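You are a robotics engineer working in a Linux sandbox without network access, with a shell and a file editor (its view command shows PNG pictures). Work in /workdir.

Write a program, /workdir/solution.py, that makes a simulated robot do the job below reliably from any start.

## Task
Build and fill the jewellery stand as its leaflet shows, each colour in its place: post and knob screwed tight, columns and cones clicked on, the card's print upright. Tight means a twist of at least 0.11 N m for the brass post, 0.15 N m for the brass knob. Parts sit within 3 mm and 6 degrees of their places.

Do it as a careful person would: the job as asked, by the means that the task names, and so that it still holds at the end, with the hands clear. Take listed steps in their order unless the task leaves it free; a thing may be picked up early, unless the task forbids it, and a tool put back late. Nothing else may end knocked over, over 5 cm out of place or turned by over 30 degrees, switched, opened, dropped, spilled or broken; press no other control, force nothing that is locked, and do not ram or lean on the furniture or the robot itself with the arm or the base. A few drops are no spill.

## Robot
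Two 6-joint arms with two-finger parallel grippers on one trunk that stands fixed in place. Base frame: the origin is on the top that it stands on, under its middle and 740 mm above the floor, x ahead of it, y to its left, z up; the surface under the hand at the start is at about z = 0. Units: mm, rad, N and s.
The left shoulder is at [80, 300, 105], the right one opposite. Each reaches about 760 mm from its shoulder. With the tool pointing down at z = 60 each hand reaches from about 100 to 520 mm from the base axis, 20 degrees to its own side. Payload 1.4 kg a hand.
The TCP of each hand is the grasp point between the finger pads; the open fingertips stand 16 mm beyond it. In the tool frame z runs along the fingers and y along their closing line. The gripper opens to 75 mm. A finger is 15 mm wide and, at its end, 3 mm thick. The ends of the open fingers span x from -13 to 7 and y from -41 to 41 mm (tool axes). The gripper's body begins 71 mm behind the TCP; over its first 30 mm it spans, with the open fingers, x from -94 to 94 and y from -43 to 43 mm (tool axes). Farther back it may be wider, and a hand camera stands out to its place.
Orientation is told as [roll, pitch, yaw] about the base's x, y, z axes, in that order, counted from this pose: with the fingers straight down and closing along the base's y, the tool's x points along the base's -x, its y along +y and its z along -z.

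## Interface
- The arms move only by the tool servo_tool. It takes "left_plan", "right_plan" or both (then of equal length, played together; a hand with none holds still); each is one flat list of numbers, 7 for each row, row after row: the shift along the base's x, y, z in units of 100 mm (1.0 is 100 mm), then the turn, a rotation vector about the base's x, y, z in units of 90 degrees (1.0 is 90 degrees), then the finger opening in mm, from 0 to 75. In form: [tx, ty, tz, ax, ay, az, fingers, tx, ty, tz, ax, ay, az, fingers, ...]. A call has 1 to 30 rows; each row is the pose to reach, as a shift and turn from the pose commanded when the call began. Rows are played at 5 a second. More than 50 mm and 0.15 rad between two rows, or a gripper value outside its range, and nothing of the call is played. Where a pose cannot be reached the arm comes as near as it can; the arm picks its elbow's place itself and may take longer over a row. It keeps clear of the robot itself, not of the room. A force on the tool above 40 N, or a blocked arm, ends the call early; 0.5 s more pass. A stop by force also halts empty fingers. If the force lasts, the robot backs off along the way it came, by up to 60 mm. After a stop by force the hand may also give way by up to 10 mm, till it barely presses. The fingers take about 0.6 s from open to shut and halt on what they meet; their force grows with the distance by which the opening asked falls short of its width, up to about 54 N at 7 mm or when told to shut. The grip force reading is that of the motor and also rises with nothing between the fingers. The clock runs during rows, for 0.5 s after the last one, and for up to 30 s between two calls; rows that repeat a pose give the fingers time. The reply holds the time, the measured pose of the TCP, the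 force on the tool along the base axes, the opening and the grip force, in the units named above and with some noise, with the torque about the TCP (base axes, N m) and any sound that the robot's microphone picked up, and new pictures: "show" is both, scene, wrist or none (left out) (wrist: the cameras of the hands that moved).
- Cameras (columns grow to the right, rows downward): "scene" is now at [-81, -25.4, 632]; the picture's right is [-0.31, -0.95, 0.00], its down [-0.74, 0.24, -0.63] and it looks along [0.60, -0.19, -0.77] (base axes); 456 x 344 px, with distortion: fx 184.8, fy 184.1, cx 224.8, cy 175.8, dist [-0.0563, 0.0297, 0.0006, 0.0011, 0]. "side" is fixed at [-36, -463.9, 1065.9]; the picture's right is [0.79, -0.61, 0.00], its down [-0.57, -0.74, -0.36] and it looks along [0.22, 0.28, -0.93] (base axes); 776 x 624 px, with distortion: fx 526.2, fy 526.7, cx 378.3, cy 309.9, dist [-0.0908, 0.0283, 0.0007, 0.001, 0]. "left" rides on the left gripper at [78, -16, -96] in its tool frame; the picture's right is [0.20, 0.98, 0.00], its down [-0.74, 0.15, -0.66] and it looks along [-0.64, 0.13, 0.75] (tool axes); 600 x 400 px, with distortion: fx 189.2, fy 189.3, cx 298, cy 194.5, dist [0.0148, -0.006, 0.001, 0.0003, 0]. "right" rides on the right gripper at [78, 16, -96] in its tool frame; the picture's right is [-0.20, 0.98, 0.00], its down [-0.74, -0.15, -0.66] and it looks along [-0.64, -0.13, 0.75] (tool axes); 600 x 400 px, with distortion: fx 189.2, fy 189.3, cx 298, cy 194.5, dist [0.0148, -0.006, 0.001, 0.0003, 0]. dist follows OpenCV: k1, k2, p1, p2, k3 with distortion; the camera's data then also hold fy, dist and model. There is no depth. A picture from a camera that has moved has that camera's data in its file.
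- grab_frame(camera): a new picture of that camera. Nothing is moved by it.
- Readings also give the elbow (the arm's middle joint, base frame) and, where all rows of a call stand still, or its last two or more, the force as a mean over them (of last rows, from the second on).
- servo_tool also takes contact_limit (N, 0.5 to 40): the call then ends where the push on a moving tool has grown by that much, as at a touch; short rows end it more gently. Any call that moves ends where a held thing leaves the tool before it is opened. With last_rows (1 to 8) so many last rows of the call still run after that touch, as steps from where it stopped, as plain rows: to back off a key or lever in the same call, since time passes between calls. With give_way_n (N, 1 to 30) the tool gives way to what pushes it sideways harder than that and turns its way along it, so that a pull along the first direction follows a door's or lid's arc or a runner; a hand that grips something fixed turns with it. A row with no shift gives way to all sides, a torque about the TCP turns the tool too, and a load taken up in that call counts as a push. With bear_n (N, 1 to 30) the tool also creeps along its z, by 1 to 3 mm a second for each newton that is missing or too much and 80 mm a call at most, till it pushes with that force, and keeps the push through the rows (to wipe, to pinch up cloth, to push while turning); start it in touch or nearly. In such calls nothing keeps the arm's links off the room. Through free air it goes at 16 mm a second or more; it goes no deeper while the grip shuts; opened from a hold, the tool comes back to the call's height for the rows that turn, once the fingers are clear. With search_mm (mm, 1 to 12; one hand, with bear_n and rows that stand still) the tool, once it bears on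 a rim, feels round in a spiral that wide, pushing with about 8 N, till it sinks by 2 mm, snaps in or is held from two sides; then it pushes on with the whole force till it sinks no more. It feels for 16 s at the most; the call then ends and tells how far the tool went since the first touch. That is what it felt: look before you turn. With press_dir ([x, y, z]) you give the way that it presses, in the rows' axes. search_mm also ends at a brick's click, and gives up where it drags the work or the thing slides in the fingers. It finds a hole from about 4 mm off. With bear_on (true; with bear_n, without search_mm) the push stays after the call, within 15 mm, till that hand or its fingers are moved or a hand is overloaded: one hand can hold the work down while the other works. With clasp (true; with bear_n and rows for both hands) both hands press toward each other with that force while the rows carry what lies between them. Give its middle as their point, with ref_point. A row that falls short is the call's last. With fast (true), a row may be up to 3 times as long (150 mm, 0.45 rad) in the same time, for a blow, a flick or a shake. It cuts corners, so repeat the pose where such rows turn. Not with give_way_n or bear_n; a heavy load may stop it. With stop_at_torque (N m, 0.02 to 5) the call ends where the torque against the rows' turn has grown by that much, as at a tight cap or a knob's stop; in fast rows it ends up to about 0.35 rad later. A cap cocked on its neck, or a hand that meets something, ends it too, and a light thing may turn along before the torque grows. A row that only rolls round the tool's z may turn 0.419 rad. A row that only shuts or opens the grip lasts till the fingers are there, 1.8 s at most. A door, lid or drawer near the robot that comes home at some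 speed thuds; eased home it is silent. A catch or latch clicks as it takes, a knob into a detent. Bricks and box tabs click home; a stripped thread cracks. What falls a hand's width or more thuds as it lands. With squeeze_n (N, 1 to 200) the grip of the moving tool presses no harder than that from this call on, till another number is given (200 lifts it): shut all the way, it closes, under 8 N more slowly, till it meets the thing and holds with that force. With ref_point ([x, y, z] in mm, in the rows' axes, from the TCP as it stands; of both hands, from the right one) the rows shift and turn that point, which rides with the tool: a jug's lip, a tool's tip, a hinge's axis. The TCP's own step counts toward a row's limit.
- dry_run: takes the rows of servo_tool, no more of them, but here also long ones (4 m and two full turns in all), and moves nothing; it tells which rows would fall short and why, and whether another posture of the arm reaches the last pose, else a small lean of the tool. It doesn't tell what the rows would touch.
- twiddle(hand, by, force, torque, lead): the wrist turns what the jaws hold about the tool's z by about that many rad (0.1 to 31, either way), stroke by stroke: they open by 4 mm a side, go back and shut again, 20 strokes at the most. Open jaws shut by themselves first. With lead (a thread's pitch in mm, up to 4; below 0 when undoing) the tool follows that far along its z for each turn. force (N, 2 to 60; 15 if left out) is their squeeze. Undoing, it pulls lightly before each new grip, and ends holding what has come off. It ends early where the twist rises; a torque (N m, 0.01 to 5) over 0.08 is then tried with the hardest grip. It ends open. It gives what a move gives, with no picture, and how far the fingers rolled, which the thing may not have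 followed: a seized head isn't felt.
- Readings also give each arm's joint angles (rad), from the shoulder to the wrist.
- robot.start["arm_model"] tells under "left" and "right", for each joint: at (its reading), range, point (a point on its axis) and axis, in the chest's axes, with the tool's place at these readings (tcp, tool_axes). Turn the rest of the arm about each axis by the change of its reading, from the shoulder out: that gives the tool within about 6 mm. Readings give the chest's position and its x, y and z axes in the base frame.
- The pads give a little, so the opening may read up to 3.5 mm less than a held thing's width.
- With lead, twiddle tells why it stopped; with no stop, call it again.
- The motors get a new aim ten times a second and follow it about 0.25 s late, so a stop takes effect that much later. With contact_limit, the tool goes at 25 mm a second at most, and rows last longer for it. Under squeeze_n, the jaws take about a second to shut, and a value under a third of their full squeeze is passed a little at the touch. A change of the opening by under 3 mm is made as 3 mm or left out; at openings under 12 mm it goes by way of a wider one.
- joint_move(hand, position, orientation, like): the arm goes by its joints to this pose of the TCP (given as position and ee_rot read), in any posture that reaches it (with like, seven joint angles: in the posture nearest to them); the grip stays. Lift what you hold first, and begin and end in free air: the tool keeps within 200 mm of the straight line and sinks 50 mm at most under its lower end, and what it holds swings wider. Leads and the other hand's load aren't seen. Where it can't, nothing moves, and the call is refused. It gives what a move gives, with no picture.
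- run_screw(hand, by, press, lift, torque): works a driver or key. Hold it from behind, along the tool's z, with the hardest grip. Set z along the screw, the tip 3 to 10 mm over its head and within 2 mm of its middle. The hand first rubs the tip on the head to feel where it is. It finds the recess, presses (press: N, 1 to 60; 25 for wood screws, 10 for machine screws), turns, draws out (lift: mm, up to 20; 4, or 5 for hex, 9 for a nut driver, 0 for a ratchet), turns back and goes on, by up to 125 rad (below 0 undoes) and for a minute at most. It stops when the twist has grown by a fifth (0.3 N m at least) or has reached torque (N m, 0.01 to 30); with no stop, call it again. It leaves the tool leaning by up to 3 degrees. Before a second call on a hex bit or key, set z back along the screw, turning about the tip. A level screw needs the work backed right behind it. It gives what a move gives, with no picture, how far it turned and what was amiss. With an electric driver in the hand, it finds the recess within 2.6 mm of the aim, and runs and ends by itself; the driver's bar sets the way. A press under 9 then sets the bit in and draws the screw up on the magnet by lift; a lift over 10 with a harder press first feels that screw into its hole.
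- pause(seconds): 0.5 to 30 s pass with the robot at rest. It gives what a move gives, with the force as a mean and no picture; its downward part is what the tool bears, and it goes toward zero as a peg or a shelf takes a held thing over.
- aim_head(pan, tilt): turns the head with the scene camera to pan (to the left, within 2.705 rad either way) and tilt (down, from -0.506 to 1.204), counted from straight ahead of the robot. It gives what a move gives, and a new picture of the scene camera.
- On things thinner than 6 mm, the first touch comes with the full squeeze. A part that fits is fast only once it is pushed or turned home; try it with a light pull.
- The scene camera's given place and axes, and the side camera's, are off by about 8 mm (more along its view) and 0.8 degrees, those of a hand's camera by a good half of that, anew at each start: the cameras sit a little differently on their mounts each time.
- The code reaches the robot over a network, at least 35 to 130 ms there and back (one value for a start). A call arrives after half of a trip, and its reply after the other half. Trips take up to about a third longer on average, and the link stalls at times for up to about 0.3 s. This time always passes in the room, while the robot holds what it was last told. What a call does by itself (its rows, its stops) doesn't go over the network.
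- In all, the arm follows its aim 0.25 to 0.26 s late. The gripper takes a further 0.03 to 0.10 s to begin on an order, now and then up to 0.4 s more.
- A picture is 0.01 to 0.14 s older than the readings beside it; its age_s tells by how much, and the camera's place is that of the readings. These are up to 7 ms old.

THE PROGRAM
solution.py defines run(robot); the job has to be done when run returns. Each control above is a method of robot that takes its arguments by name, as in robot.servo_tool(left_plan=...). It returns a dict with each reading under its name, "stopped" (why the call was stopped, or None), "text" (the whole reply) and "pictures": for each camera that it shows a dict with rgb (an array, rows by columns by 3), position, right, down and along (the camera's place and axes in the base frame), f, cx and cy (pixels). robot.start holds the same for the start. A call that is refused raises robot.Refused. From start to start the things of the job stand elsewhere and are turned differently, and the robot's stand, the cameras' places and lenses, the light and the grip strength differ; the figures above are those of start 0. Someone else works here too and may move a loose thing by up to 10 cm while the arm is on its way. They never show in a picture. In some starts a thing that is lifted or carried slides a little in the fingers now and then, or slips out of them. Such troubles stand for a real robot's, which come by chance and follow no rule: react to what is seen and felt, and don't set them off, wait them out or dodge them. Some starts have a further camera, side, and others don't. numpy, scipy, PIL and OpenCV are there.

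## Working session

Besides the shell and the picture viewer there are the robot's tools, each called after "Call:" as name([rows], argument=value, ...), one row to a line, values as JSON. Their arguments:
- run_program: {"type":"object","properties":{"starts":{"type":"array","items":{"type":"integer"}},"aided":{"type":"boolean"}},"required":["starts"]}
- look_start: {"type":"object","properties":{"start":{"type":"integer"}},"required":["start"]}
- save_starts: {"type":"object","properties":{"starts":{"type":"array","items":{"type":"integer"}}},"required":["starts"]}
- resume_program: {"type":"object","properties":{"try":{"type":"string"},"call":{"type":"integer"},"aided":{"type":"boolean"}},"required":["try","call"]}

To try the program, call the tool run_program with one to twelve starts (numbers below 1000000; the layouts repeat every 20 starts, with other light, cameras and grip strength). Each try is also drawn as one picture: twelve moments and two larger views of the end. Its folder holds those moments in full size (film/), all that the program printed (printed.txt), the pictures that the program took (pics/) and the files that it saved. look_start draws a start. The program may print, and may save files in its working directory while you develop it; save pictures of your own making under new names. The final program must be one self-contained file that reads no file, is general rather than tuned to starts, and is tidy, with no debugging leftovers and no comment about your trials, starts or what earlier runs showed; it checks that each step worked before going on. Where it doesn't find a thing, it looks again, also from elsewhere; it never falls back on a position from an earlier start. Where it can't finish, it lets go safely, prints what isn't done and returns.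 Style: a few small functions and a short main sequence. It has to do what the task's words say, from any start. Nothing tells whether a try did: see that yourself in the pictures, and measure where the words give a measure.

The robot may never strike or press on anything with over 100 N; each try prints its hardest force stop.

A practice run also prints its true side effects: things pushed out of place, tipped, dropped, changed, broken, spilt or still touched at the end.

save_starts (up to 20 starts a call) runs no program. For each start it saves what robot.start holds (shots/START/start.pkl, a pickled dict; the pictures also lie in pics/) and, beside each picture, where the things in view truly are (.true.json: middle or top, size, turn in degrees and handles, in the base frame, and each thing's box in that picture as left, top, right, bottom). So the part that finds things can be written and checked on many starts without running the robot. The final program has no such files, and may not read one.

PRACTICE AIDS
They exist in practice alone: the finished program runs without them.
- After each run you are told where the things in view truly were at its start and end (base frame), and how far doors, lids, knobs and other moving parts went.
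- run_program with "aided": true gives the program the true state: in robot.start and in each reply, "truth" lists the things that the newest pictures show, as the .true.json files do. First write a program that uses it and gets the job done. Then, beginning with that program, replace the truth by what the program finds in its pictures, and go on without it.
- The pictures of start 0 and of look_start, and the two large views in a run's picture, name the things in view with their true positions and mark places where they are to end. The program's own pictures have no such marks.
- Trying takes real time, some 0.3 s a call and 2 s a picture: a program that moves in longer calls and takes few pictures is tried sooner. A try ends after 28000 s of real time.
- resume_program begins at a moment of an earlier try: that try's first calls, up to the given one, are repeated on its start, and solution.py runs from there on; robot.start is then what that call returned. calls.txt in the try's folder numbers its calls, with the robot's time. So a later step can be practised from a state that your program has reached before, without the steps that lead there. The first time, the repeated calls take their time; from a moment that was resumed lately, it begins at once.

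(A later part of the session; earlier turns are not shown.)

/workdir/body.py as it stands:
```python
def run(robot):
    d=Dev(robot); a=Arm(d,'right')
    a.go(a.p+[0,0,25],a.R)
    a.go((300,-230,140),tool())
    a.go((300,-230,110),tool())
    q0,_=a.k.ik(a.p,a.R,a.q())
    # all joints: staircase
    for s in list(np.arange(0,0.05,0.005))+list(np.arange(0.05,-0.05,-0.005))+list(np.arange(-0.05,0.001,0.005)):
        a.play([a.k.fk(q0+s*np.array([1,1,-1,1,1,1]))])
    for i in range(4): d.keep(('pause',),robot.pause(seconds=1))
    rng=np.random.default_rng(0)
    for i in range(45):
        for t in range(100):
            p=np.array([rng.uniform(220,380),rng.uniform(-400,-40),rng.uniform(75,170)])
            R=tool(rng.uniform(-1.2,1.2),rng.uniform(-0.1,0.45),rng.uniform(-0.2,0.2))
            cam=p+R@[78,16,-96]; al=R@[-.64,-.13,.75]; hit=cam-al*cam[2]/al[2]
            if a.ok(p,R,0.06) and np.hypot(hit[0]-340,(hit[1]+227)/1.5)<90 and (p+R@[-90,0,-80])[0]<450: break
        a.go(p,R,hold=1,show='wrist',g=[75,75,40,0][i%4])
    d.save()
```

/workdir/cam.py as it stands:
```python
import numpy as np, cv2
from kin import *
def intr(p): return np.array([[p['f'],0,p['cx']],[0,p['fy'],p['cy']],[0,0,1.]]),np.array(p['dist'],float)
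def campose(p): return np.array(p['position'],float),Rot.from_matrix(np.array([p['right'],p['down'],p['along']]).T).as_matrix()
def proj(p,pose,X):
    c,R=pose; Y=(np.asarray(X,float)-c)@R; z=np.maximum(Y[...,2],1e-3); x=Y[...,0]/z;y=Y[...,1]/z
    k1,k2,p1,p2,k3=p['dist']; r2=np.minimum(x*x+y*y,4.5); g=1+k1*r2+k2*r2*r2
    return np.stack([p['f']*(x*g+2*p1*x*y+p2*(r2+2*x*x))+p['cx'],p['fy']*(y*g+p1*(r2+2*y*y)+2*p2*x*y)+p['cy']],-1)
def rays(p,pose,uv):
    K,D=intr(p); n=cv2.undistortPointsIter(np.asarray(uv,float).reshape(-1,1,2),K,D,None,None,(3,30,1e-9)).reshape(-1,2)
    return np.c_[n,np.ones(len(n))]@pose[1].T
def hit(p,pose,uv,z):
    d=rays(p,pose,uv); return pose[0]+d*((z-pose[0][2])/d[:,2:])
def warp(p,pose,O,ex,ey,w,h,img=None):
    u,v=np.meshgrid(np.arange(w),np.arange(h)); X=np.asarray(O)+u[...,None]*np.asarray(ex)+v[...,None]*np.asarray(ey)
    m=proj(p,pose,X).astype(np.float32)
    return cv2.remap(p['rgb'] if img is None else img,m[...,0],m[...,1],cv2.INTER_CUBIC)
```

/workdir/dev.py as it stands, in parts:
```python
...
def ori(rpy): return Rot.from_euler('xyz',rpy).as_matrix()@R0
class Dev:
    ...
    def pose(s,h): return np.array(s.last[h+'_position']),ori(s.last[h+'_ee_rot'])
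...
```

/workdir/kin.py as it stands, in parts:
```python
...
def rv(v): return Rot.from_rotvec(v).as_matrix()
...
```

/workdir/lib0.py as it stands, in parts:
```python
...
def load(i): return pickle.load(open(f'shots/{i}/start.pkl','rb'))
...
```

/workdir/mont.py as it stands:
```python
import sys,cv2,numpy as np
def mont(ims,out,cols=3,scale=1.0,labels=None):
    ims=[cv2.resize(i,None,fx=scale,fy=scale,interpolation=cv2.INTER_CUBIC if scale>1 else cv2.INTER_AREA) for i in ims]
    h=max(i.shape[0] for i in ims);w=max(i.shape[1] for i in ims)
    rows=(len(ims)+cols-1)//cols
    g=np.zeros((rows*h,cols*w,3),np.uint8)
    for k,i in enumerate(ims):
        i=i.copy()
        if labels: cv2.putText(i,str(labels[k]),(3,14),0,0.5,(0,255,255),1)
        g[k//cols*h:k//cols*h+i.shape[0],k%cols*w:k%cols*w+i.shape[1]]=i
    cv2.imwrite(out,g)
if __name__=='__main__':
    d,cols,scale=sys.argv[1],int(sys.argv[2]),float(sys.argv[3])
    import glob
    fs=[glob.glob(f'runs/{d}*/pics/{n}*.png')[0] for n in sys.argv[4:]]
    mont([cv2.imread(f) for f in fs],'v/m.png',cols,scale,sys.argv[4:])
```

View /workdir/v/m.png

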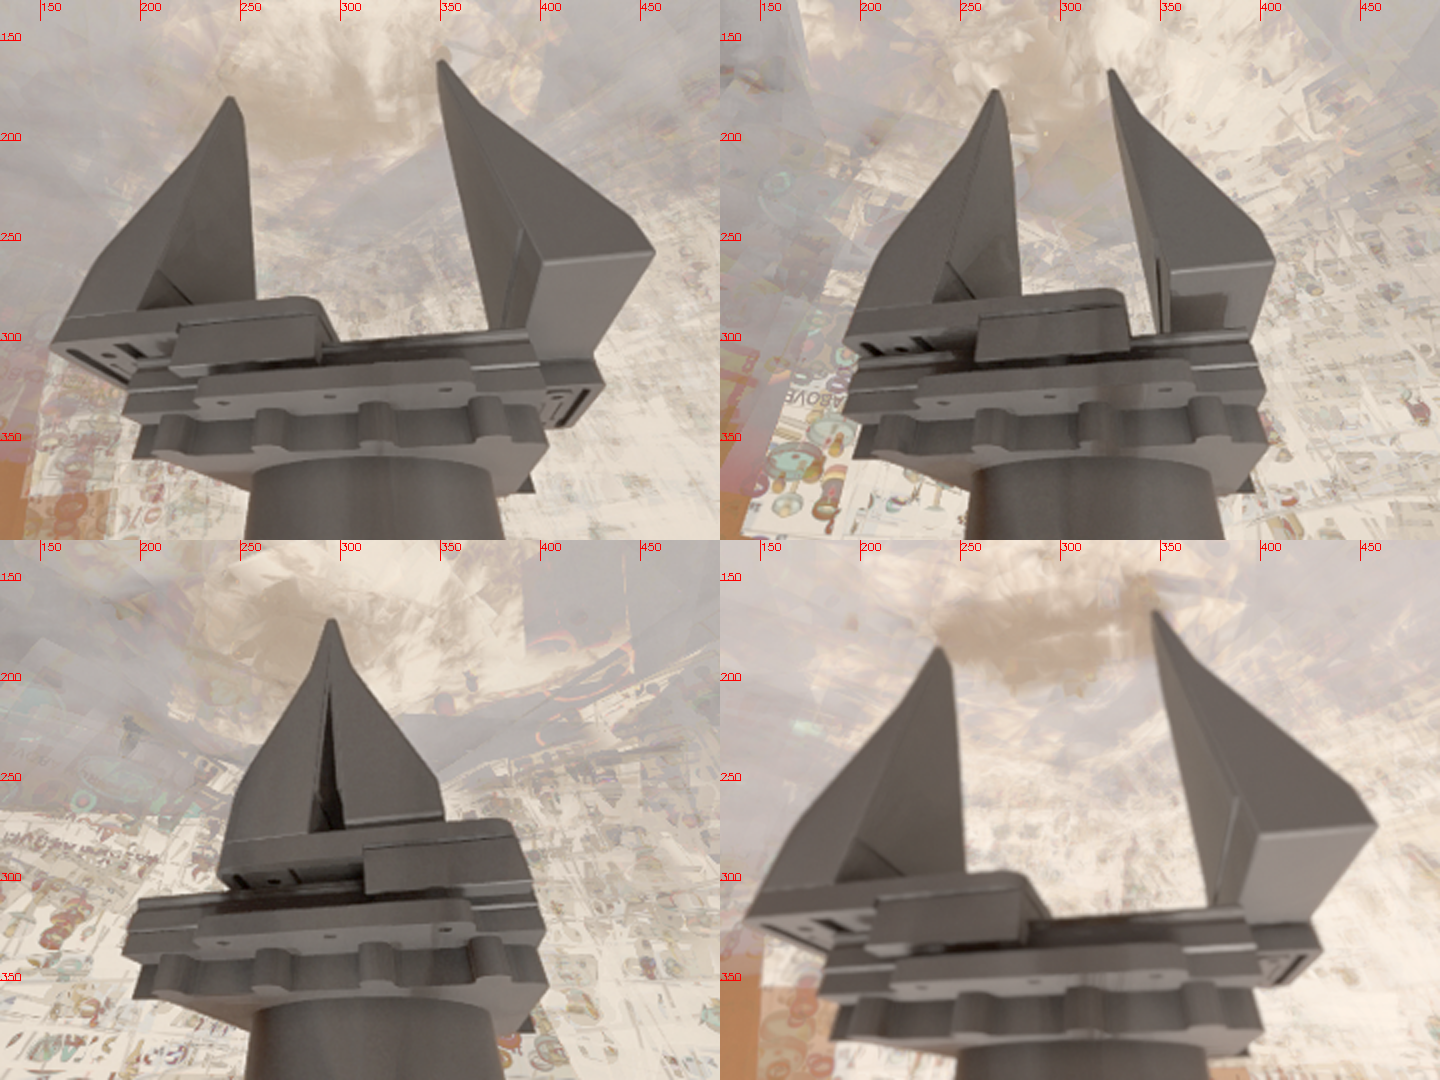

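```bash
cd /workdir; python3 -c "
from cam import *
np.set_printoptions(precision=4,suppress=True,linewidth=200)
M={}
for h in ('right','left'):
  A=[];B=[]
  for i in range(20):
    st=pickle.load(open(f'shots/{i}/start.pkl','rb'));c,R=campose(st['pictures'][h]);Rt=ori(st[h+'_ee_rot'])
    A.append(Rt.T@(c-st[h+'_position']));B.append(Rt.T@R)
  if h=='right':
    for n in (1,3,7):
      for t,r in pickle.load(open(f'runs/004_start{n}/log.pkl','rb')):
        if r.get('pictures'):
          c,R=campose(r['pictures'][h]);Rt=ori(r[h+'_ee_rot']);A.append(Rt.T@(c-r[h+'_position']));B.append(Rt.T@R)
  print(h,np.mean(A,0),np.std(A,0),Rot.from_matrix(B).mean().as_matrix(),Rot.from_matrix(B).mean().as_rotvec(),(Rot.from_matrix(B)*Rot.from_matrix(B).mean().inv()).as_rotvec().std(0))
  M[h]=(np.mean(A,0),Rot.from_matrix(B).mean().as_matrix())
pickle.dump(M,open('mount.pkl','wb'))
p=st['pictures']['right'];pose=M['right']
def tri(s,obs):
    A=[];b=[]
    for g,uv in obs:
        d=rays(p,pose,[uv])[0];d/=np.linalg.norm(d);Pm=np.eye(3)-np.outer(d,d);A.append(Pm);b.append(Pm@(pose[0]-[0,s*g/2,0]))
    return np.linalg.lstsq(np.vstack(A),np.concatenate(b),rcond=None)[0]
np.set_printoptions(precision=1)
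print('tip+',tri(1,[(75,(351,161)),(40,(325,166)),(0,(296.5,169.5))]))
print('tip-',tri(-1,[(75,(245,179)),(40,(267,175)),(0,(294,170))]))
print('A',tri(1,[(75,(401,262)),(40,(354,267))]))
print('B',tri(1,[(75,(457,257)),(40,(407,262)),(0,(351,269))]))
print('B2',tri(1,[(75,(447,239)),(40,(399,244)),(0,(348,250))]))
print('C',tri(-1,[(75,(155,305)),(40,(193,299)),(0,(239,294))]))
print('D far inner -',tri(-1,[(75,(258,280)),(40,(280,278))]))
print('D far inner +',tri(1,[(75,(374,296)),(40,(346,299))]))
print('slider end',tri(-1,[(75,(290,281)),(40,(331,277)),(0,(386,272))]))
print('kink+',tri(1,[(75,(369,183)),(40,(340,187)),(0,(305,193))]))
print('kink-',tri(-1,[(75,(229,204)),(40,(253,200)),(0,(286,195))]))
"
```

```text
right [ 78.3343  16.2688 -96.6186] [0.358  0.3822 0.1562] [[-0.2032 -0.7384 -0.643 ]
 [ 0.9791 -0.1533 -0.1333]
 [-0.0001 -0.6567  0.7542]] [-0.515  -0.6326  1.6902] [0.0008 0.0009 0.0008]
left [ 78.2335 -16.1403 -96.3856] [0.3961 0.4052 0.313 ] [[ 0.2027 -0.7388 -0.6428]
 [ 0.9792  0.1529  0.1331]
 [-0.0001 -0.6564  0.7544]] [-0.5993 -0.4878  1.304 ] [0.0008 0.0012 0.001 ]
tip+ [ 5.7  0.2 14.7]
tip- [ 4.3 -2.1 17.5]
A [  5.    3.5 -59. ]
B [  6.2  22.2 -59.9]
B2 [  6.8  22.5 -52.4]
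C [  5.1 -22.8 -65.9]
D far inner - [-57.9  -5.9 -29.6]
D far inner + [-55.8  -0.1 -48.3]
slider end [  3.4  34.6 -61.4]
kink+ [ 4.9  5.6 -9.9]
kink- [ 5.4 -6.7 -9.7]
```

```bash
cd /workdir
cat > eng.py <<'E'
from cam import *
from scipy.optimize import least_squares
MOUNT=pickle.load(open('/workdir/mount.pkl','rb'))
def finger_mask(p,pose,g,grow=3):
    m=np.zeros(p['rgb'].shape[:2],np.uint8)
    for s in (1,-1):
        for part in ([(6,0,16),(6,3,16),(-10,0,14),(-10,3,14),(6,0,-10),(6,6.5,-10),(-30,0,-10),(-30,5,-10)],[(6,0,-10),(6,6.5,-10),(-30,0,-10),(6,0,-62),(6,23,-52),(6,23,-66),(-80,0,-60),(-80,23,-62)]):
            X=np.array(part,float);X[:,1]=s*(X[:,1]+g/2)
            cv2.fillConvexPoly(m,cv2.convexHull(np.round(proj(p,pose,X)).astype(np.int32)),1)
    X=np.array([(x,y,z) for x in (6,-80) for y in(-62,62) for z in(-60,-85)],float)
    cv2.fillConvexPoly(m,cv2.convexHull(np.round(proj(p,pose,X)).astype(np.int32)),1)
    return cv2.dilate(m,cv2.getStructuringElement(cv2.MORPH_ELLIPSE,(2*grow+1,2*grow+1)))
def covers(prof,c,X,hole=0):
    """rays from c through X (lathe frame) that meet the lathe"""
    prof=np.asarray(prof,float)
    z=np.concatenate([np.linspace(a[1],b[1],2+int(abs(b[1]-a[1])/1.5)) for a,b in zip(prof,prof[1:])])
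    r=np.concatenate([np.linspace(a[0],b[0],2+int(abs(b[1]-a[1])/1.5)) for a,b in zip(prof,prof[1:])])
    d=X-c; t=(z[None]-c[2])/d[:,2:]
    rho=np.hypot(c[0]+d[:,:1]*t,c[1]+d[:,1:2]*t); rho[t<0]=1e9
    return (rho<=r).any(1)&~(rho<hole).all(1)
def lathe(prof,c,step=1.5,hole=0):
    """outline points: returns X, outward N (3D, perpendicular to ray), and (segment param, angle)"""
    prof=np.asarray(prof,float);S=[];A=[];T=[]
    phi=np.arctan2(c[1],c[0]);D=np.hypot(c[0],c[1])
    for i,(r,z) in enumerate(prof):
        if r>0.3:
            a=np.linspace(0,2*np.pi,max(10,int(2*np.pi*r/step)),endpoint=False)+phi
            S.append(np.full(len(a),float(i)));A.append(a);T.append(np.c_[-np.sin(a),np.cos(a),0*a])
    for i,((r0,z0),(r1,z1)) in enumerate(zip(prof,prof[1:])):
        if abs(z1-z0)<0.3: continue
        k=(r1-r0)/(z1-z0); q=(r0+k*(c[2]-z0))/max(D,1e-6)
        if abs(q)>=1: continue
        n=max(1,int(abs(z1-z0)/step)); s=(np.arange(n)+.5)/n
        for sg in(1,-1):
            a=phi+sg*np.arccos(q);S.append(i+s);A.append(np.full(n,a));T.append(np.tile([k*np.cos(a),k*np.sin(a),1],(n,1)))
    S=np.concatenate(S);A=np.concatenate(A);T=np.vstack(T)
    X=lathe_at(prof,S,A)
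    N=np.cross(X-c,T);N/=np.linalg.norm(N,axis=1)[:,None]+1e-12
    e=0.25
    a=covers(prof,c,X+e*N,hole);b=covers(prof,c,X-e*N,hole)
    N[a]*=-1; k=a!=b
    return X[k],N[k],S[k],A[k]
def lathe_at(prof,S,A):
    prof=np.asarray(prof,float);i=np.arange(len(prof));r=np.interp(S,i,prof[:,0])
    return np.c_[r*np.cos(A),r*np.sin(A),np.interp(S,i,prof[:,1])]
def normals(p,pose,X,N):
    """image points and image normals"""
    uv=proj(p,pose,X);T=np.cross(N,X-pose[0]);T/=np.linalg.norm(T,axis=1)[:,None]+1e-12
    t=proj(p,pose,X+.1*T)-uv;n=np.c_[t[:,1],-t[:,0]];n/=np.linalg.norm(n,axis=1)[:,None]+1e-12
    n*=np.sign(((proj(p,pose,X+.1*N)-uv)*n).sum(1))[:,None]
    return uv,n
def sample(img,uv):
    uv=uv.astype(np.float32);return cv2.remap(img,uv[...,0],uv[...,1],cv2.INTER_LINEAR,borderMode=cv2.BORDER_REPLICATE)
def edges(img,mask,uv,n,kind,reach):
    """img: float rgb"""
    s=np.arange(-reach-2,reach+2.01,0.5);t=np.c_[-n[:,1],n[:,0]]
    pts=uv[:,None]+s[None,:,None]*n[:,None]
    C=sum(sample(img,pts+k*t[:,None]) for k in(-.8,0,.8))/3
    a,b=C[:,2:-6]*.6+C[:,1:-7]*.4,C[:,6:-2]*.6+C[:,7:-1]*.4
    i,o=C[:,:-8],C[:,8:]
    s=s[4:-4]
    lum=lambda c:c.mean(-1)
    if kind=='brass':
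        y=lambda c:(c[...,0]*.6+c[...,1]*.4-c[...,2])/(c[...,0]*.6+c[...,1]*.4+12)
        g=np.linalg.norm(b-a,axis=-1)/(lum(a)+lum(b)+30)
        g=np.maximum(b[...,2]-a[...,2],0)/(lum(o)+lum(i)+30)
        gate=np.clip((np.maximum(y(i),y(a))-y(o)-.08)/.2,0,1)
    elif kind=='black':
        g=(lum(b)-lum(a))/(lum(o)+lum(i)+20);gate=np.clip((75-lum(i))/25,0,1)
    elif kind=='light':
        g=(lum(a)-lum(b))/(lum(o)+lum(i)+20);gate=1+0*g
    else:
        g=np.linalg.norm(b-a,axis=-1)/(lum(o)+lum(i)+30)/1.5;gate=1+0*g
    raw=np.linalg.norm(b-a,axis=-1) if kind!='brass' else b[...,2]-a[...,2]
    peak=np.zeros_like(g,bool);peak[:,1:-1]=(raw[:,1:-1]>=raw[:,:-2])&(raw[:,1:-1]>raw[:,2:])
    sc=np.minimum(np.maximum(g,0),.4)*gate*peak*np.exp(-.5*(s/(reach*.8))**2)
    k=np.clip(sc.argmax(1),1,len(s)-2);r=np.arange(len(k))
    l,m,h=raw[r,k-1],raw[r,k],raw[r,k+1]
    d=s[k]+.25*np.clip((h-l)/np.maximum(2*m-l-h,1e-6),-1,1)
    w=np.clip(((g*gate*peak)[r,k]-.025)/.08,0,1)
    H,W=mask.shape
    for q in(uv,uv+d[:,None]*n):
        q=np.round(q).astype(int);ins=(q[:,0]>2)&(q[:,0]<W-3)&(q[:,1]>2)&(q[:,1]<H-3)
        w*=ins&(mask[np.clip(q[:,1],0,H-1),np.clip(q[:,0],0,W-1)]==0)
    return d,w
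def moved(pose,x): return pose[0]+x[:3],rv(x[3:]/1000)@pose[1]
E
cat > base0.py <<'E'
from eng import *
G=dict(H=20,ch=1.,cr=5.,chh=38.,cc=1.,pr=4.,ph=30.,pc=.7,sr=2.,sh=32.,x0=-100,y0=40,x1=100,y1=40,x2=-110,y2=-45,x3=-55,y3=-45,x4=0,y4=-45,x5=0,y5=45,bias=0.)
def pegprof(G,i):
    r,h,c=(G['cr'],G['chh'],G['cc']) if i<2 else (G['pr'],G['ph'],G['pc']) if i<5 else (G['sr'],G['sh'],.3)
    return [(r,G['H']),(r,h-c),(r-c,h)]
def base_items(G,c):
    """list of (fun(G)->X, N, kind, weight)"""
    out=[]
    for i in range(6):
        o=np.array([G[f'x{i}'],G[f'y{i}'],0]);X,N,S,A=lathe(pegprof(G,i),c-o,1.2)
        out.append((lambda G,i=i,S=S,A=A:lathe_at(pegprof(G,i),S,A)+[G[f'x{i}'],G[f'y{i}'],0],N,'brass',1.))
    for n,t,half,ln in(((1,0),(0,1),150,85),((-1,0),(0,1),150,85),((0,1),(1,0),85,150),((0,-1),(1,0),85,150)):
        n=np.array([*n,0.]);t=np.array([*t,0.]);s=np.arange(-ln+6,ln-5,4.)
        pr=lambda G,half=half:np.array([(half-G['ch'],0),(half,G['ch']),(half,G['H']-G['ch']),(half-G['ch'],G['H'])])
        P=pr(G);k=np.argmax((P[:,0]-c@n)/(c[2]-P[:,1]))
        f=lambda G,pr=pr,k=k,n=n,t=t,s=s:pr(G)[k,0]*n+[0,0,pr(G)[k,1]]+s[:,None]*t
        X=f(G);N=np.cross(X-c,t);N/=np.linalg.norm(N,axis=1)[:,None];N*=np.sign(N@n)[:,None]
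        out.append((f,N,'light' if k>1 else 'any',1. if k>1 else .4))
    return out
def observe(p,pose,mask,G,reach):
    img=p['rgb'].astype(np.float32);obs=[]
    for f,N,kind,w0 in base_items(G,pose[0]):
        X=f(G);uv,n=normals(p,pose,X,N);d,w=edges(img,mask,uv,n,kind,reach)
        w=w*w0*(((X-pose[0])@pose[1][:,2])>20)
        obs.append((f,uv+d[:,None]*n,n,w,kind))
    return obs
def coarse(p,pose,mask,G):
    img=p['rgb'].astype(np.float32);Y=img[...,0]*.6+img[...,1]*.4
    y=np.clip(((Y-img[...,2])/(Y+12)-.35)/.2,0,1)*(1-mask);y=cv2.GaussianBlur(y.astype(np.float32),(0,0),2.5)
    X=np.array([(G[f'x{i}'],G[f'y{i}'],26) for i in range(6)]+[(70,-50,26),(120,-50,26)],float)
    L=cv2.GaussianBlur(np.log(img.mean(-1)+20),(0,0),2);gx=cv2.Sobel(L,-1,1,0)/8*(1-mask);gy=cv2.Sobel(L,-1,0,1)/8*(1-mask)
    its=base_items(G,pose[0])[6:];XE=np.vstack([f(G)[::3] for f,*_ in its]);NE=np.vstack([N[::3] for f,N,*_ in its]);uv,n=normals(p,pose,XE,NE)
    rng=np.random.default_rng(0);best=np.zeros(6);bs=-9
    for sig in(1,.5,.25,.12):
        x=best+rng.normal(size=(1500,6))*sig*np.array([4,4,4,45,45,45]);x[0]=best
        Rs=Rot.from_rotvec(x[:,3:]/1000).as_matrix()@pose[1]
        Yc=np.einsum('knj,kji->kni',np.vstack([X,XE])[None]-(pose[0]+x[:,None,:3]),Rs)
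        q=proj(p,(np.zeros(3),np.eye(3)),Yc).astype(np.float32)
        sm=lambda im,q:cv2.remap(im,q[...,0],q[...,1],cv2.INTER_LINEAR)
        e=-(sm(gx,q[:,8:])*n[:,0]+sm(gy,q[:,8:])*n[:,1])
        sc=np.minimum(sm(y,q[:,:8]),.6).mean(1)+np.clip(e,-.02,.04).mean(1)*15
        best=x[sc.argmax()]
    return moved(pose,best)
def refine(p,pose,mask,G,reaches=(6,4,3,2,2)):
    for reach in reaches:
        obs=observe(p,pose,mask,G,reach)
        X=np.vstack([o[0](G) for o in obs]);q=np.vstack([o[1] for o in obs]);n=np.vstack([o[2] for o in obs]);w=np.concatenate([o[3] for o in obs])
        f=lambda x:np.r_[((proj(p,moved(pose,x),X)-q)*n).sum(1)*w,x*.02]
        r=least_squares(f,np.zeros(6),loss='cauchy',f_scale=reach/5,max_nfev=8);pose=moved(pose,r.x)
    res=r.fun[:-6][w>.3]
    return pose,obs,np.median(np.abs(res)),(np.abs(res)<.6).sum()
def overlay(p,pose,G,obs,z=2):
    im=cv2.resize(p['rgb'][:,:,::-1],None,fx=z,fy=z,interpolation=cv2.INTER_CUBIC)
    for f,q,n,w,kind in obs:
        for a,b,ww in zip(proj(p,pose,f(G)),q,w):
            if abs(a).max()<1000: cv2.circle(im,tuple(np.round((a+.5)*z-.5).astype(int)),1 if z>2 else 0,(255,0,0) if ww>.2 else (0,0,255),-1)
    return im
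if __name__=='__main__':
    from mont import mont
    D={}
    for n,(bx,by,yaw) in {3:(329,-227,-88),1:(306,-234,-99),7:(317,-242,-92)}.items():
        Rb=rv([0,0,np.radians(yaw)]);ob=np.array([bx,by,0]);D[n]=[]
        L=pickle.load(open(f'runs/004_start{n}/log.pkl','rb'))
        for t,r in L:
            if not r.get('pictures'): continue
            p=r['pictures']['right'];c,R=campose(p);pose0=(Rb.T@(c-ob),Rb.T@R)
            mask=finger_mask(p,MOUNT['right'],r['right_grip_width'],9)
            pose=coarse(p,pose0,mask,G);pose,obs,med,cnt=refine(p,pose,mask,G)
            D[n].append(dict(p=p,r=r,pose=pose,pose0=pose0,mask=mask,med=med,cnt=cnt,obs=obs,B=(ob,Rb)))
        print(n,[(round(float(d['med']),2),int(d['cnt'])) for d in D[n]])
    mont([overlay(d['p'],d['pose'],G,d['obs']) for d in D[3][:4]],'v/m.png',2,0.85)
    for n in D:
        for d in D[n]: del d['obs']
    pickle.dump(D,open('D.pkl','wb'))
E
time python3 base0.py
```

```text
3 [(0.46, 182), (0.29, 226), (0.14, 137), (0.34, 213), (0.26, 235), (0.26, 132), (0.25, 137), (0.34, 166), (0.38, 192), (0.29, 265), (0.3, 229), (0.29, 222), (0.38, 267), (0.35, 103), (0.33, 225), (0.3, 193), (0.24, 260), (0.31, 208), (0.36, 247), (0.39, 196), (0.4, 261), (0.36, 183), (0.12, 123), (0.38, 225), (0.38, 220), (0.11, 173), (0.2, 144), (0.28, 242), (0.44, 125), (0.43, 151), (0.35, 197), (0.31, 199), (0.43, 234), (0.39, 206), (0.34, 196), (0.21, 130), (0.29, 226), (0.42, 115), (0.35, 208), (0.42, 212), (0.4, 187), (0.38, 197), (0.31, 187), (0.19, 123), (0.38, 231)]
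1 [(0.24, 177), (0.26, 227), (0.3, 221), (0.32, 242), (0.29, 182), (0.15, 161), (0.31, 167), (0.33, 136), (0.31, 195), (0.18, 233), (0.28, 232), (0.27, 231), (0.35, 273), (0.42, 110), (0.39, 141), (0.2, 210), (0.29, 254), (0.26, 232), (0.34, 253), (0.37, 223), (0.42, 237), (0.29, 207), (0.28, 139), (0.39, 204), (0.22, 208), (0.26, 202), (0.22, 116), (0.28, 297), (0.25, 194), (0.34, 211), (0.22, 216), (0.43, 186), (0.27, 205), (0.42, 224), (0.29, 202), (0.24, 148), (0.32, 235), (0.36, 146), (0.44, 202), (0.28, 216), (0.39, 224), (0.29, 183), (0.39, 197), (0.16, 170), (0.25, 220)]
7 [(0.26, 149), (0.36, 214), (0.42, 164), (0.36, 213), (0.14, 193), (0.2, 137), (0.25, 139), (0.38, 155), (0.39, 192), (0.21, 225), (0.35, 213), (0.28, 220), (0.42, 245), (0.31, 102), (0.37, 264), (0.41, 174), (0.27, 247), (0.32, 221), (0.45, 241), (0.4, 207), (0.33, 206), (0.33, 244), (0.2, 146), (0.45, 217), (0.34, 188), (0.2, 212), (0.07, 137), (0.24, 290), (0.4, 234), (0.48, 165), (0.21, 177), (0.43, 196), (0.3, 217), (0.46, 210), (0.33, 177), (0.19, 169), (0.38, 191), (0.19, 130), (0.51, 158), (0.41, 188), (0.4, 201), (0.35, 197), (0.37, 204), (0.25, 132), (0.3, 203)]
real	0m17.474s
user	0m16.018s
sys	0m1.997s
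```

View /workdir/v/m.png

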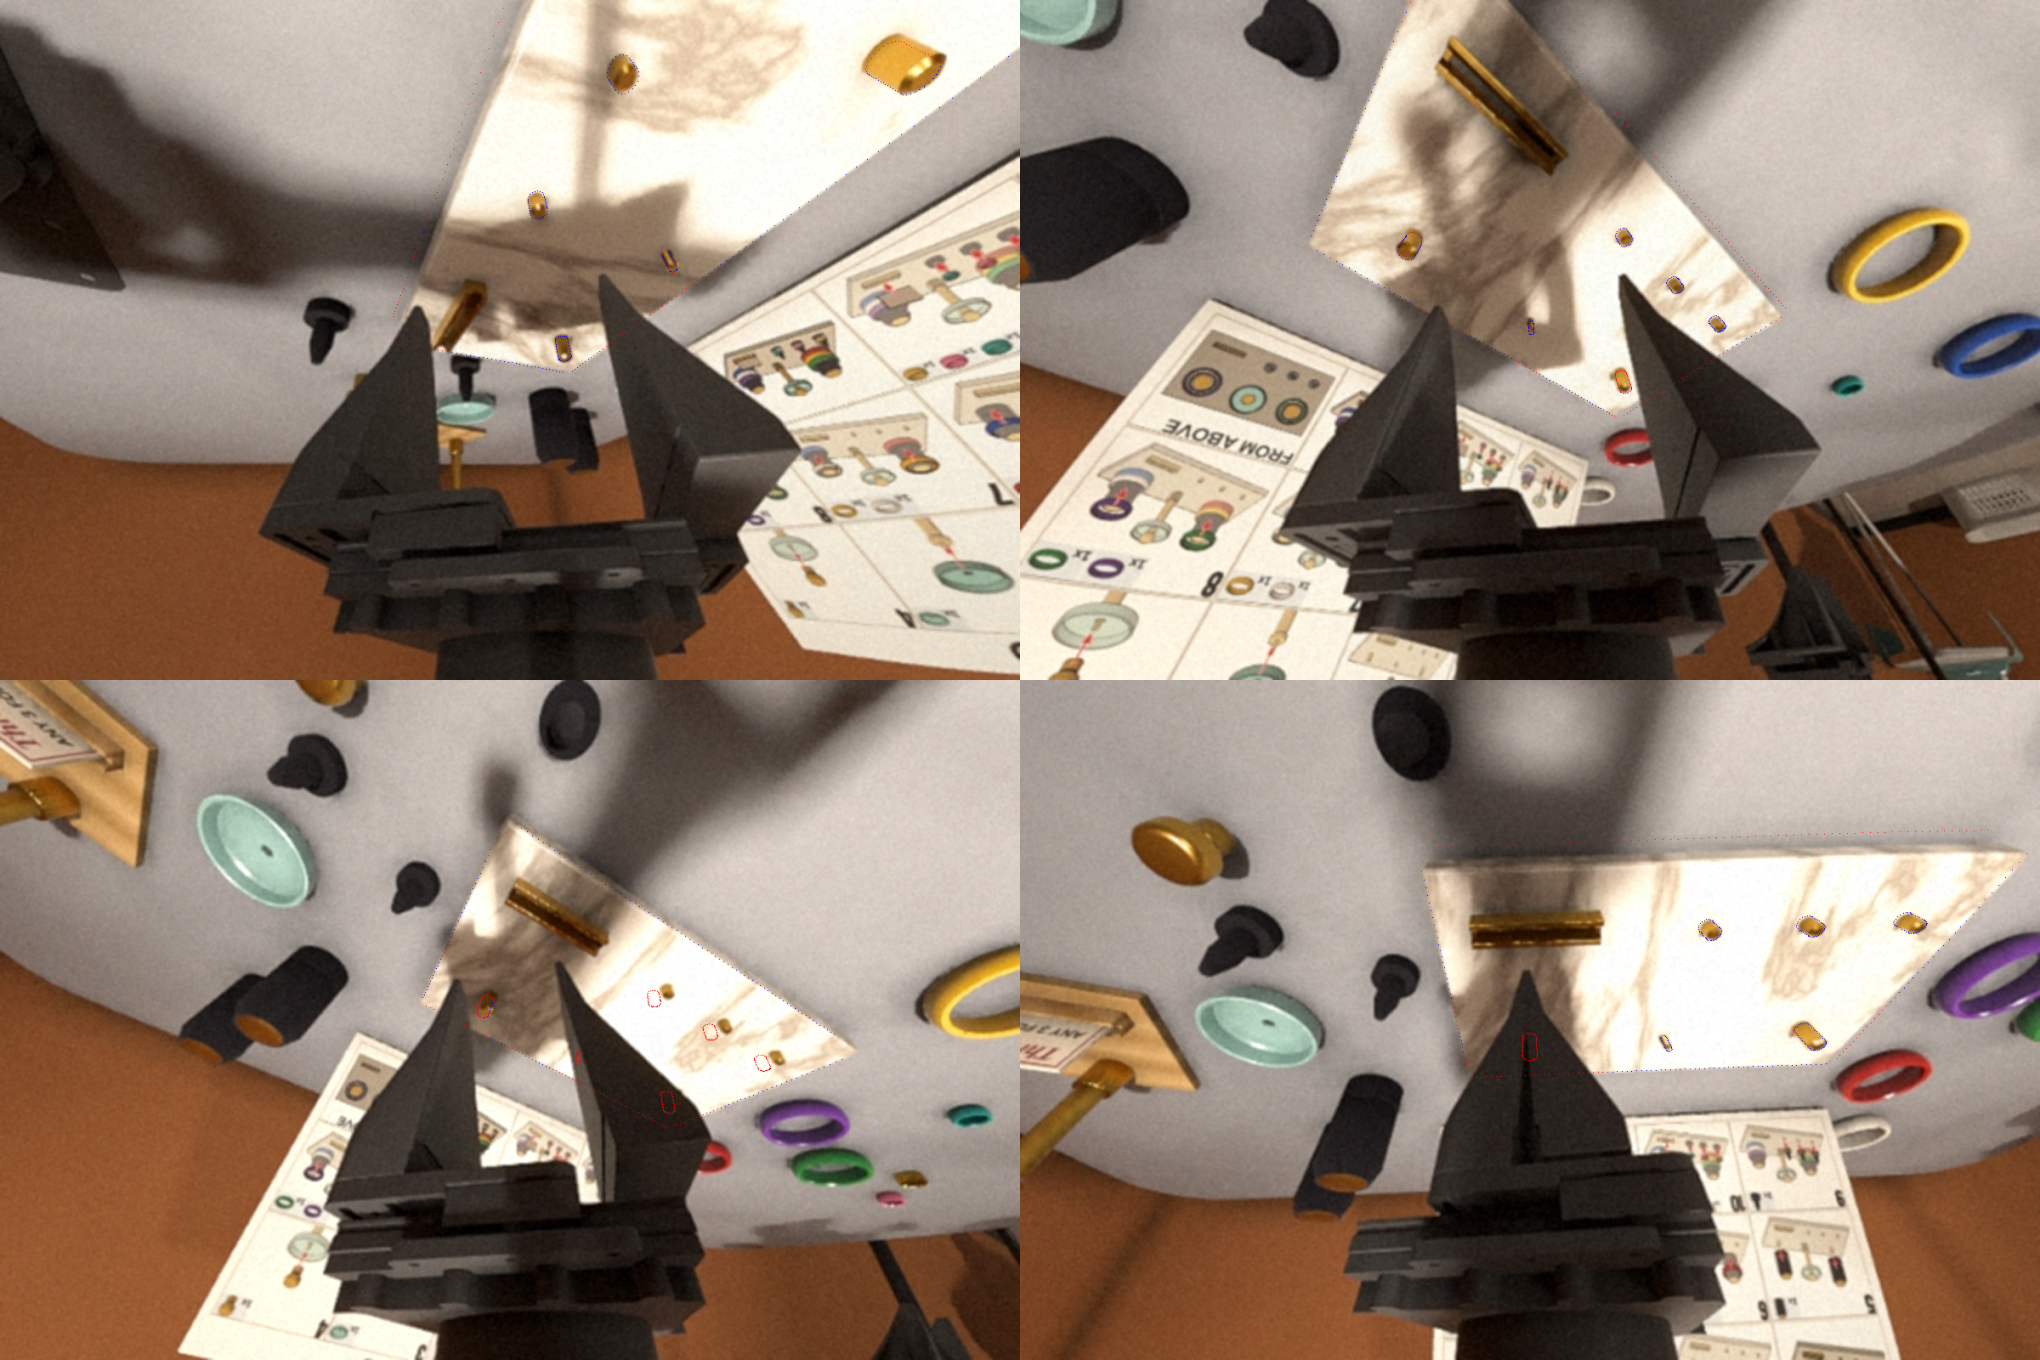

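```bash
cd /workdir; cat > base1.py <<'E'
from base0 import *
D=pickle.load(open('D.pkl','rb'))
G.update(H=15,chh=34,ph=25,sh=27,cr=5.5)
V=[d for n in D for d in D[n]]
for d in V:
    d['pose']=coarse(d['p'],d['pose0'],d['mask'],G);d['pose'],_,d['med'],d['cnt']=refine(d['p'],d['pose'],d['mask'],G)
keys=list(G)
for it in range(6):
    Hs=np.eye(len(keys))*1e-3;gs=np.zeros(len(keys));tot=[]
    for d in V:
        p=d['p'];d['pose'],obs,d['med'],d['cnt']=refine(p,d['pose'],d['mask'],G,(4,2.5) if it<3 else (2,))
        if sum((o[3]>.3).sum()>8 for o in obs[:6])<3: d['good']=False;continue
        d['good']=True
        q=np.vstack([o[1] for o in obs]);n=np.vstack([o[2] for o in obs]);w=np.concatenate([o[3] for o in obs])
        sg=np.concatenate([np.full(len(o[3]),{'brass':1,'light':-1,'any':0}[o[4]]) for o in obs])
        f=lambda x,G:((proj(p,moved(d['pose'],x),np.vstack([o[0](G) for o in obs]))-q)*n).sum(1)-sg*G['bias']
        r=f(np.zeros(6),G);W=w/np.sqrt(1+(r/(.6 if it<3 else .3))**2);tot.append(np.abs(r[w>.3]))
        Jp=np.array([(f(e*.01,G)-r)/.01 for e in np.eye(6)]).T*W[:,None]
        Jg=np.array([(f(np.zeros(6),{**G,k:G[k]+.01})-r)/.01 for k in keys]).T*W[:,None]
        Pm=Jp@np.linalg.solve(Jp.T@Jp+np.eye(6)*1e-4,Jp.T@np.c_[Jg,r*W]);A=np.c_[Jg,r*W]-Pm
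        Hs+=A[:,:-1].T@A[:,:-1];gs+=A[:,:-1].T@A[:,-1]
    dx=-np.linalg.solve(Hs,gs)
    for k,x in zip(keys,dx): G[k]+=x*1.3
    print(len(tot),np.median(np.concatenate(tot)).round(3),{k:round(float(v),2) for k,v in G.items()} if it in(2,5) else '')
pickle.dump(D,open('D.pkl','wb'));pickle.dump(G,open('G.pkl','wb'))
E
time python3 base1.py
```

```text
120 0.347 
123 0.21 
127 0.182 {'H': 15.94, 'ch': 2.03, 'cr': 5.7, 'chh': 35.38, 'cc': 1.65, 'pr': 3.77, 'ph': 23.91, 'pc': 0.03, 'sr': 2.92, 'sh': 26.26, 'x0': -100.12, 'y0': 34.99, 'x1': 100.44, 'y1': 35.04, 'x2': -110.02, 'y2': -50.27, 'x3': -54.73, 'y3': -50.24, 'x4': 0.42, 'y4': -50.23, 'x5': 0.41, 'y5': 40.38, 'bias': 0.08}
127 0.176 
127 0.165 
127 0.163 {'H': 16.08, 'ch': 2.07, 'cr': 5.71, 'chh': 35.58, 'cc': 1.7, 'pr': 3.77, 'ph': 24.0, 'pc': -0.04, 'sr': 2.98, 'sh': 26.47, 'x0': -100.1, 'y0': 34.96, 'x1': 100.41, 'y1': 35.02, 'x2': -110.0, 'y2': -50.3, 'x3': -54.74, 'y3': -50.27, 'x4': 0.38, 'y4': -50.24, 'x5': 0.34, 'y5': 40.26, 'bias': 0.09}
real	0m34.358s
user	0m33.302s
sys	0m1.656s
```

```bash
cd /workdir; cat > err1.py <<'E'
from base0 import *
np.set_printoptions(precision=1,suppress=True,linewidth=200)
D=pickle.load(open('D.pkl','rb'))
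def skew(v): return np.array([[0,-v[2],v[1]],[v[2],0,-v[0]],[-v[1],v[0],0]])
for n in D:
    st=pickle.load(open(f'shots/{n}/start.pkl','rb'));k=Kin(st,'right')
    L=[(t,r) for t,r in pickle.load(open(f'runs/004_start{n}/log.pkl','rb')) if r.get('pictures')]
    rows=[]
    for d,(t,r) in zip(D[n],L):
        if not d['good'] or d['med']>.25: continue
        ob,Rb=d['B'];c=Rb@(d['pose'][0]+[0,0,2])+ob;R=Rb@d['pose'][1];c0,Rc0=campose(d['p'])
        q,_=k.ik(np.array(r['right_position']),ori(r['right_ee_rot']),np.array(r['right_joint angles'])[J]);qc,_=k.ik(t[2],t[3],q)
        p,Rt,Jc,A,P=k.fk(q,True);Jcam=np.vstack([np.cross(A,c0-P).T/1000,A.T])
        e=np.r_[c-c0,1000*Rot.from_matrix(R@Rc0.T).as_rotvec()]
        m=[(P[2]+P[1])/2,(P[2]+P[3])/2,P[4],(P[5]+p)/2-Rt[:,2]*20];ms=[1.2,1.,.5,.8]
        tau=np.array([sum(mm*A[j]@np.cross(x-P[j],[0,0,-9.8e-3]) for i,(x,mm) in enumerate(zip(m,ms)) if j<=[1,2,3,5][i]) for j in range(6)])
        rows.append(dict(e=e,J=Jcam,q=q,lag=qc-q,R=Rc0,c=c0,ob=ob,tau=tau,p=p))
    D[n]=rows
    E=np.array([r['e'] for r in rows]);print(n,len(rows),'raw',E.mean(0),E.std(0))
    def design(r,terms):
        B=[]
        B.append(np.c_[np.eye(6)[:,:3],np.r_[np.cross([0,0,1],r['c']-r['ob'])/1000,0,0,1]]*[1,1,1,10])
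        B.append(np.block([[r['R']*4,0*r['R']],[0*r['R'],r['R']*9]]))
        B.append(r['J']*30)
        if 'lag' in terms: B.append(r['J']*np.clip(r['lag']/.008,-1,1)*10)
        if 'tau' in terms: B.append(r['J']*r['tau']*10)
        if 'sgn' in terms: B.append(r['J']*np.tanh(r['tau']/.05)*10)
        if 'lin' in terms: B.append(r['J']*(r['q']-[0,.2,1.7,1.2,1.57,0])*10)
        if 'tilt' in terms: B.append(np.vstack([-skew(r['c']-[60,-300,0])/1000,np.eye(3)])[:,:2]*10)
        return np.hstack(B)
    for terms in([],['lag'],['tau'],['sgn'],['lin'],['tilt'],['lag','tau','sgn','lin','tilt']):
        W=np.array([2,2,2,.4,.4,.4])
        X=np.vstack([design(r,terms)*W[:,None] for r in rows]);y=(E*W).ravel()
        x=np.linalg.solve(X.T@X+np.eye(X.shape[1]),X.T@y);res=(y-X@x).reshape(-1,6)/W
        print(terms,res.std(0),'base',x[:4]*[1,1,1,10],'mount',x[4:7]*4,x[7:10]*9,'off',x[10:16]*30,x[16:]*10)
pickle.dump(D,open('Derr.pkl','wb'))
E
python3 err1.py
```

```text
3 42 raw [ -3.    0.5  -1.9 -28.1 -29.1   6.2] [ 2.3  1.8  2.6  6.1 11.3  4.6]
[] [2.1 1.2 1.  4.4 5.5 3.4] base [-0.6  0.  -2.2 -3.6] mount [-0.5  2.6 -4.6] [-7.2  4.5  4.2] off [ 15.5  -7.1  16.9 -18.2  39.    5.1] []
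['lag'] [2.1 1.1 0.9 4.1 5.7 2.2] base [-0.6  0.  -3.  -3.6] mount [-0.7  2.4 -4.8] [-7.3  4.1  4.6] off [ 15.7  -6.2  12.8 -15.1  38.9   5.1] [-2.6 -0.5 -0.7 -1.4 -1.  -2.6]
['tau'] [2.1 1.2 0.9 4.1 5.4 3.4] base [ 0.2  0.3 -1.3 -4.1] mount [-0.7  1.6 -3.9] [-5.5  5.   4.6] off [ 16.2 -16.8  12.3 -18.5  39.8   5.5] [ 0.   1.4  1.1 16.6  1.2 13.4]
['sgn'] [2.1 1.2 0.9 4.2 5.5 3.5] base [-0.4  0.1 -1.3 -4.2] mount [-0.6  1.6 -3.8] [-7.2  4.8  4.3] off [ 15.7  -6.6  13.8 -17.3  39.3   4.9] [ 0.  -0.7  1.5  2.1 -0.5  4.5]
['lin'] [2.1 1.2 0.9 4.4 5.6 3.2] base [-0.9 -0.1 -2.7 -2.8] mount [-0.8  2.  -4.3] [-7.   4.3  4.4] off [ 18.   -3.5   9.1 -13.5  38.9   6.8] [-6.  10.5  5.6 -2.  -0.2 -2.1]
['tilt'] [2.1 1.2 0.9 4.2 5.5 3.5] base [-0.1  0.  -2.1 -0.1] mount [-0.5  2.5 -4.6] [-6.2  4.7  4.4] off [ 11.4  -7.5  17.5 -18.2  34.6   4.7] [-4.3 -2.7]
['lag', 'tau', 'sgn', 'lin', 'tilt'] [2.  1.1 0.7 3.5 5.8 2.2] base [ 1.1  0.4 -1.4 -1.6] mount [-1.1  0.9 -3.2] [-3.   3.9  4.4] off [ 14.  -13.8  10.  -16.1  35.8   5.5] [-2.6 -2.3 -1.7 -1.5 -1.5 -2.9  0.   2.6 -0.1 13.3 -4.5  0.4  0.  -1.5  1.1  1.1  1.7  4.3 -0.4  2.9 11.5 14.2  5.9  0.2 -1.4 -8. ]
1 44 raw [ 0.6 -2.   4.4  6.2 27.8 -2.7] [ 1.9  1.8  2.3 12.9  5.8  3.8]
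[] [0.9 1.1 0.9 4.8 4.4 3.4] base [ 5.4  0.7 -2.  16.6] mount [ 1.6  2.5 -6.2] [-5.   1.8 -0.1] off [-17.8   0.1   9.4  20.  -18.3   3.2] []
['lag'] [0.8 1.1 0.9 4.3 4.4 2.1] base [ 5.4  0.6 -1.8 17.6] mount [ 1.5  1.9 -6. ] [-5.2  1.6 -0.1] off [-18.1   1.3   6.7  21.6 -18.4   3.9] [-1.2 -0.3  0.7 -0.7 -1.4 -3. ]
['tau'] [0.8 1.1 0.9 4.5 4.2 3.4] base [ 5.3  0.7 -0.3 16.3] mount [ 1.5  1.2 -5.1] [-2.9  1.3 -0.3] off [-17.6  -0.3 -36.2  18.7 -18.3   2.8] [ 0.   0.1  9.8  7.9 16.4  2.9]
['sgn'] [0.8 1.1 0.9 4.7 4.1 3.4] base [ 5.5  0.8 -1.2 15.8] mount [ 1.4  1.6 -5.5] [-3.9  1.6 -0.2] off [-17.6  -0.3   7.1  20.1 -18.3   2.5] [ 0.  -0.   0.8  2.5  1.3  1.6]
['lin'] [0.8 1.1 0.9 4.7 4.2 3.1] base [ 5.   0.6 -2.4 17.1] mount [ 1.5  1.7 -5.7] [-5.4  1.4 -0.2] off [-17.3   2.1   1.6  25.6 -18.6   3.9] [-2.8 -2.   1.4 -9.6 -2.3 -2.5]
['tilt'] [0.8 1.1 0.8 4.3 3.9 3.4] base [ 7.   0.9 -1.9 21.3] mount [ 1.6  2.4 -6. ] [-2.2  1.8 -0.3] off [-23.4   4.9  11.6  19.4 -24.3   2.5] [ -3.5 -10.5]
['lag', 'tau', 'sgn', 'lin', 'tilt'] [0.8 1.1 0.6 3.1 3.1 2. ] base [ 7.2  0.9 -0.4 22.2] mount [ 1.3  0.4 -4.7] [ 1.5  0.3 -0.9] off [-24.5  10.9 -14.1  20.2 -26.    2.5] [ -1.9  -0.8   0.   -0.8  -2.1  -2.8   0.   -0.5   4.5   6.7  20.6  -0.    0.    1.2  -1.6   1.3   0.8   0.6   0.6   9.2   5.3   3.1  11.7  -0.7  -3.8 -13.3]
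7 37 raw [ -8.6   4.   -6.2  -9.9 -65.5  20.1] [ 1.5  2.8  2.4 15.3  7.8  9.1]
[] [0.9 1.  0.8 4.5 4.4 8.1] base [-9.6 -1.8  0.2 -7.5] mount [ 3.2 -2.1 -2.3] [-12.7   6.4   4. ] off [ 19.5 -11.5  19.8 -56.6  32.4  -7.2] []
['lag'] [0.7 0.7 0.7 2.8 3.6 3.1] base [-8.6 -1.7 -0.1 -4.5] mount [ 3.1 -3.  -2.4] [-13.2   6.2   3.7] off [ 18.7 -12.5  17.7 -53.8  32.2  -2.5] [-1.6  0.3 -0.  -2.6 -3.6 -8.6]
['tau'] [0.9 1.1 0.7 3.8 3.5 8.1] base [-9.1 -1.7  1.3 -7.9] mount [ 3.  -3.4 -1.4] [-10.2   6.2   4.2] off [ 20.  -16.8  24.8 -57.2  32.6  -7.3] [  0.    0.7  -1.4  20.1  21.9 -24.3]
['sgn'] [0.9 1.  0.8 4.2 4.  7.9] base [-9.6 -1.8  0.1 -8. ] mount [ 3.2 -2.  -2.6] [-11.2   6.2   3.7] off [ 19.5 -10.7  18.4 -59.   32.3  -7.7] [ 0.  -1.2  2.   2.2  2.1 -7. ]
['lin'] [0.8 1.  0.7 3.4 3.6 7.2] base [-8.5 -1.6  0.5 -7.2] mount [ 3.1 -4.6 -0.2] [-14.5   7.4   5. ] off [ 17.6 -12.4  10.6 -43.6  33.3  -5.1] [  4.    6.1   1.6 -19.5 -26.2  -4.1]
['tilt'] [0.9 1.  0.8 4.3 4.3 8.1] base [-9.8 -1.9  0.1 -5.2] mount [ 3.2 -2.1 -2.4] [-13.    7.    4.5] off [ 16.9 -14.8  19.4 -56.1  29.8  -7.3] [-3.9  2.2]
['lag', 'tau', 'sgn', 'lin', 'tilt'] [0.7 0.7 0.6 2.4 2.9 3.2] base [-6.7 -1.3  0.5 -3.3] mount [ 3. -4. -1.] [-11.4   6.8   4.5] off [ 14.7 -22.4  36.3 -50.6  30.1  -3.5] [-1.9 -0.4 -0.2 -2.  -3.3 -8.3  0.   2.1 -5.  12.8  7.5 -0.   0.  -2.5  4.   0.1 -0.4 -1.9  6.6 -4.   4.1 -3.9 -9.3  1.  -1.9 -5.1]
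```

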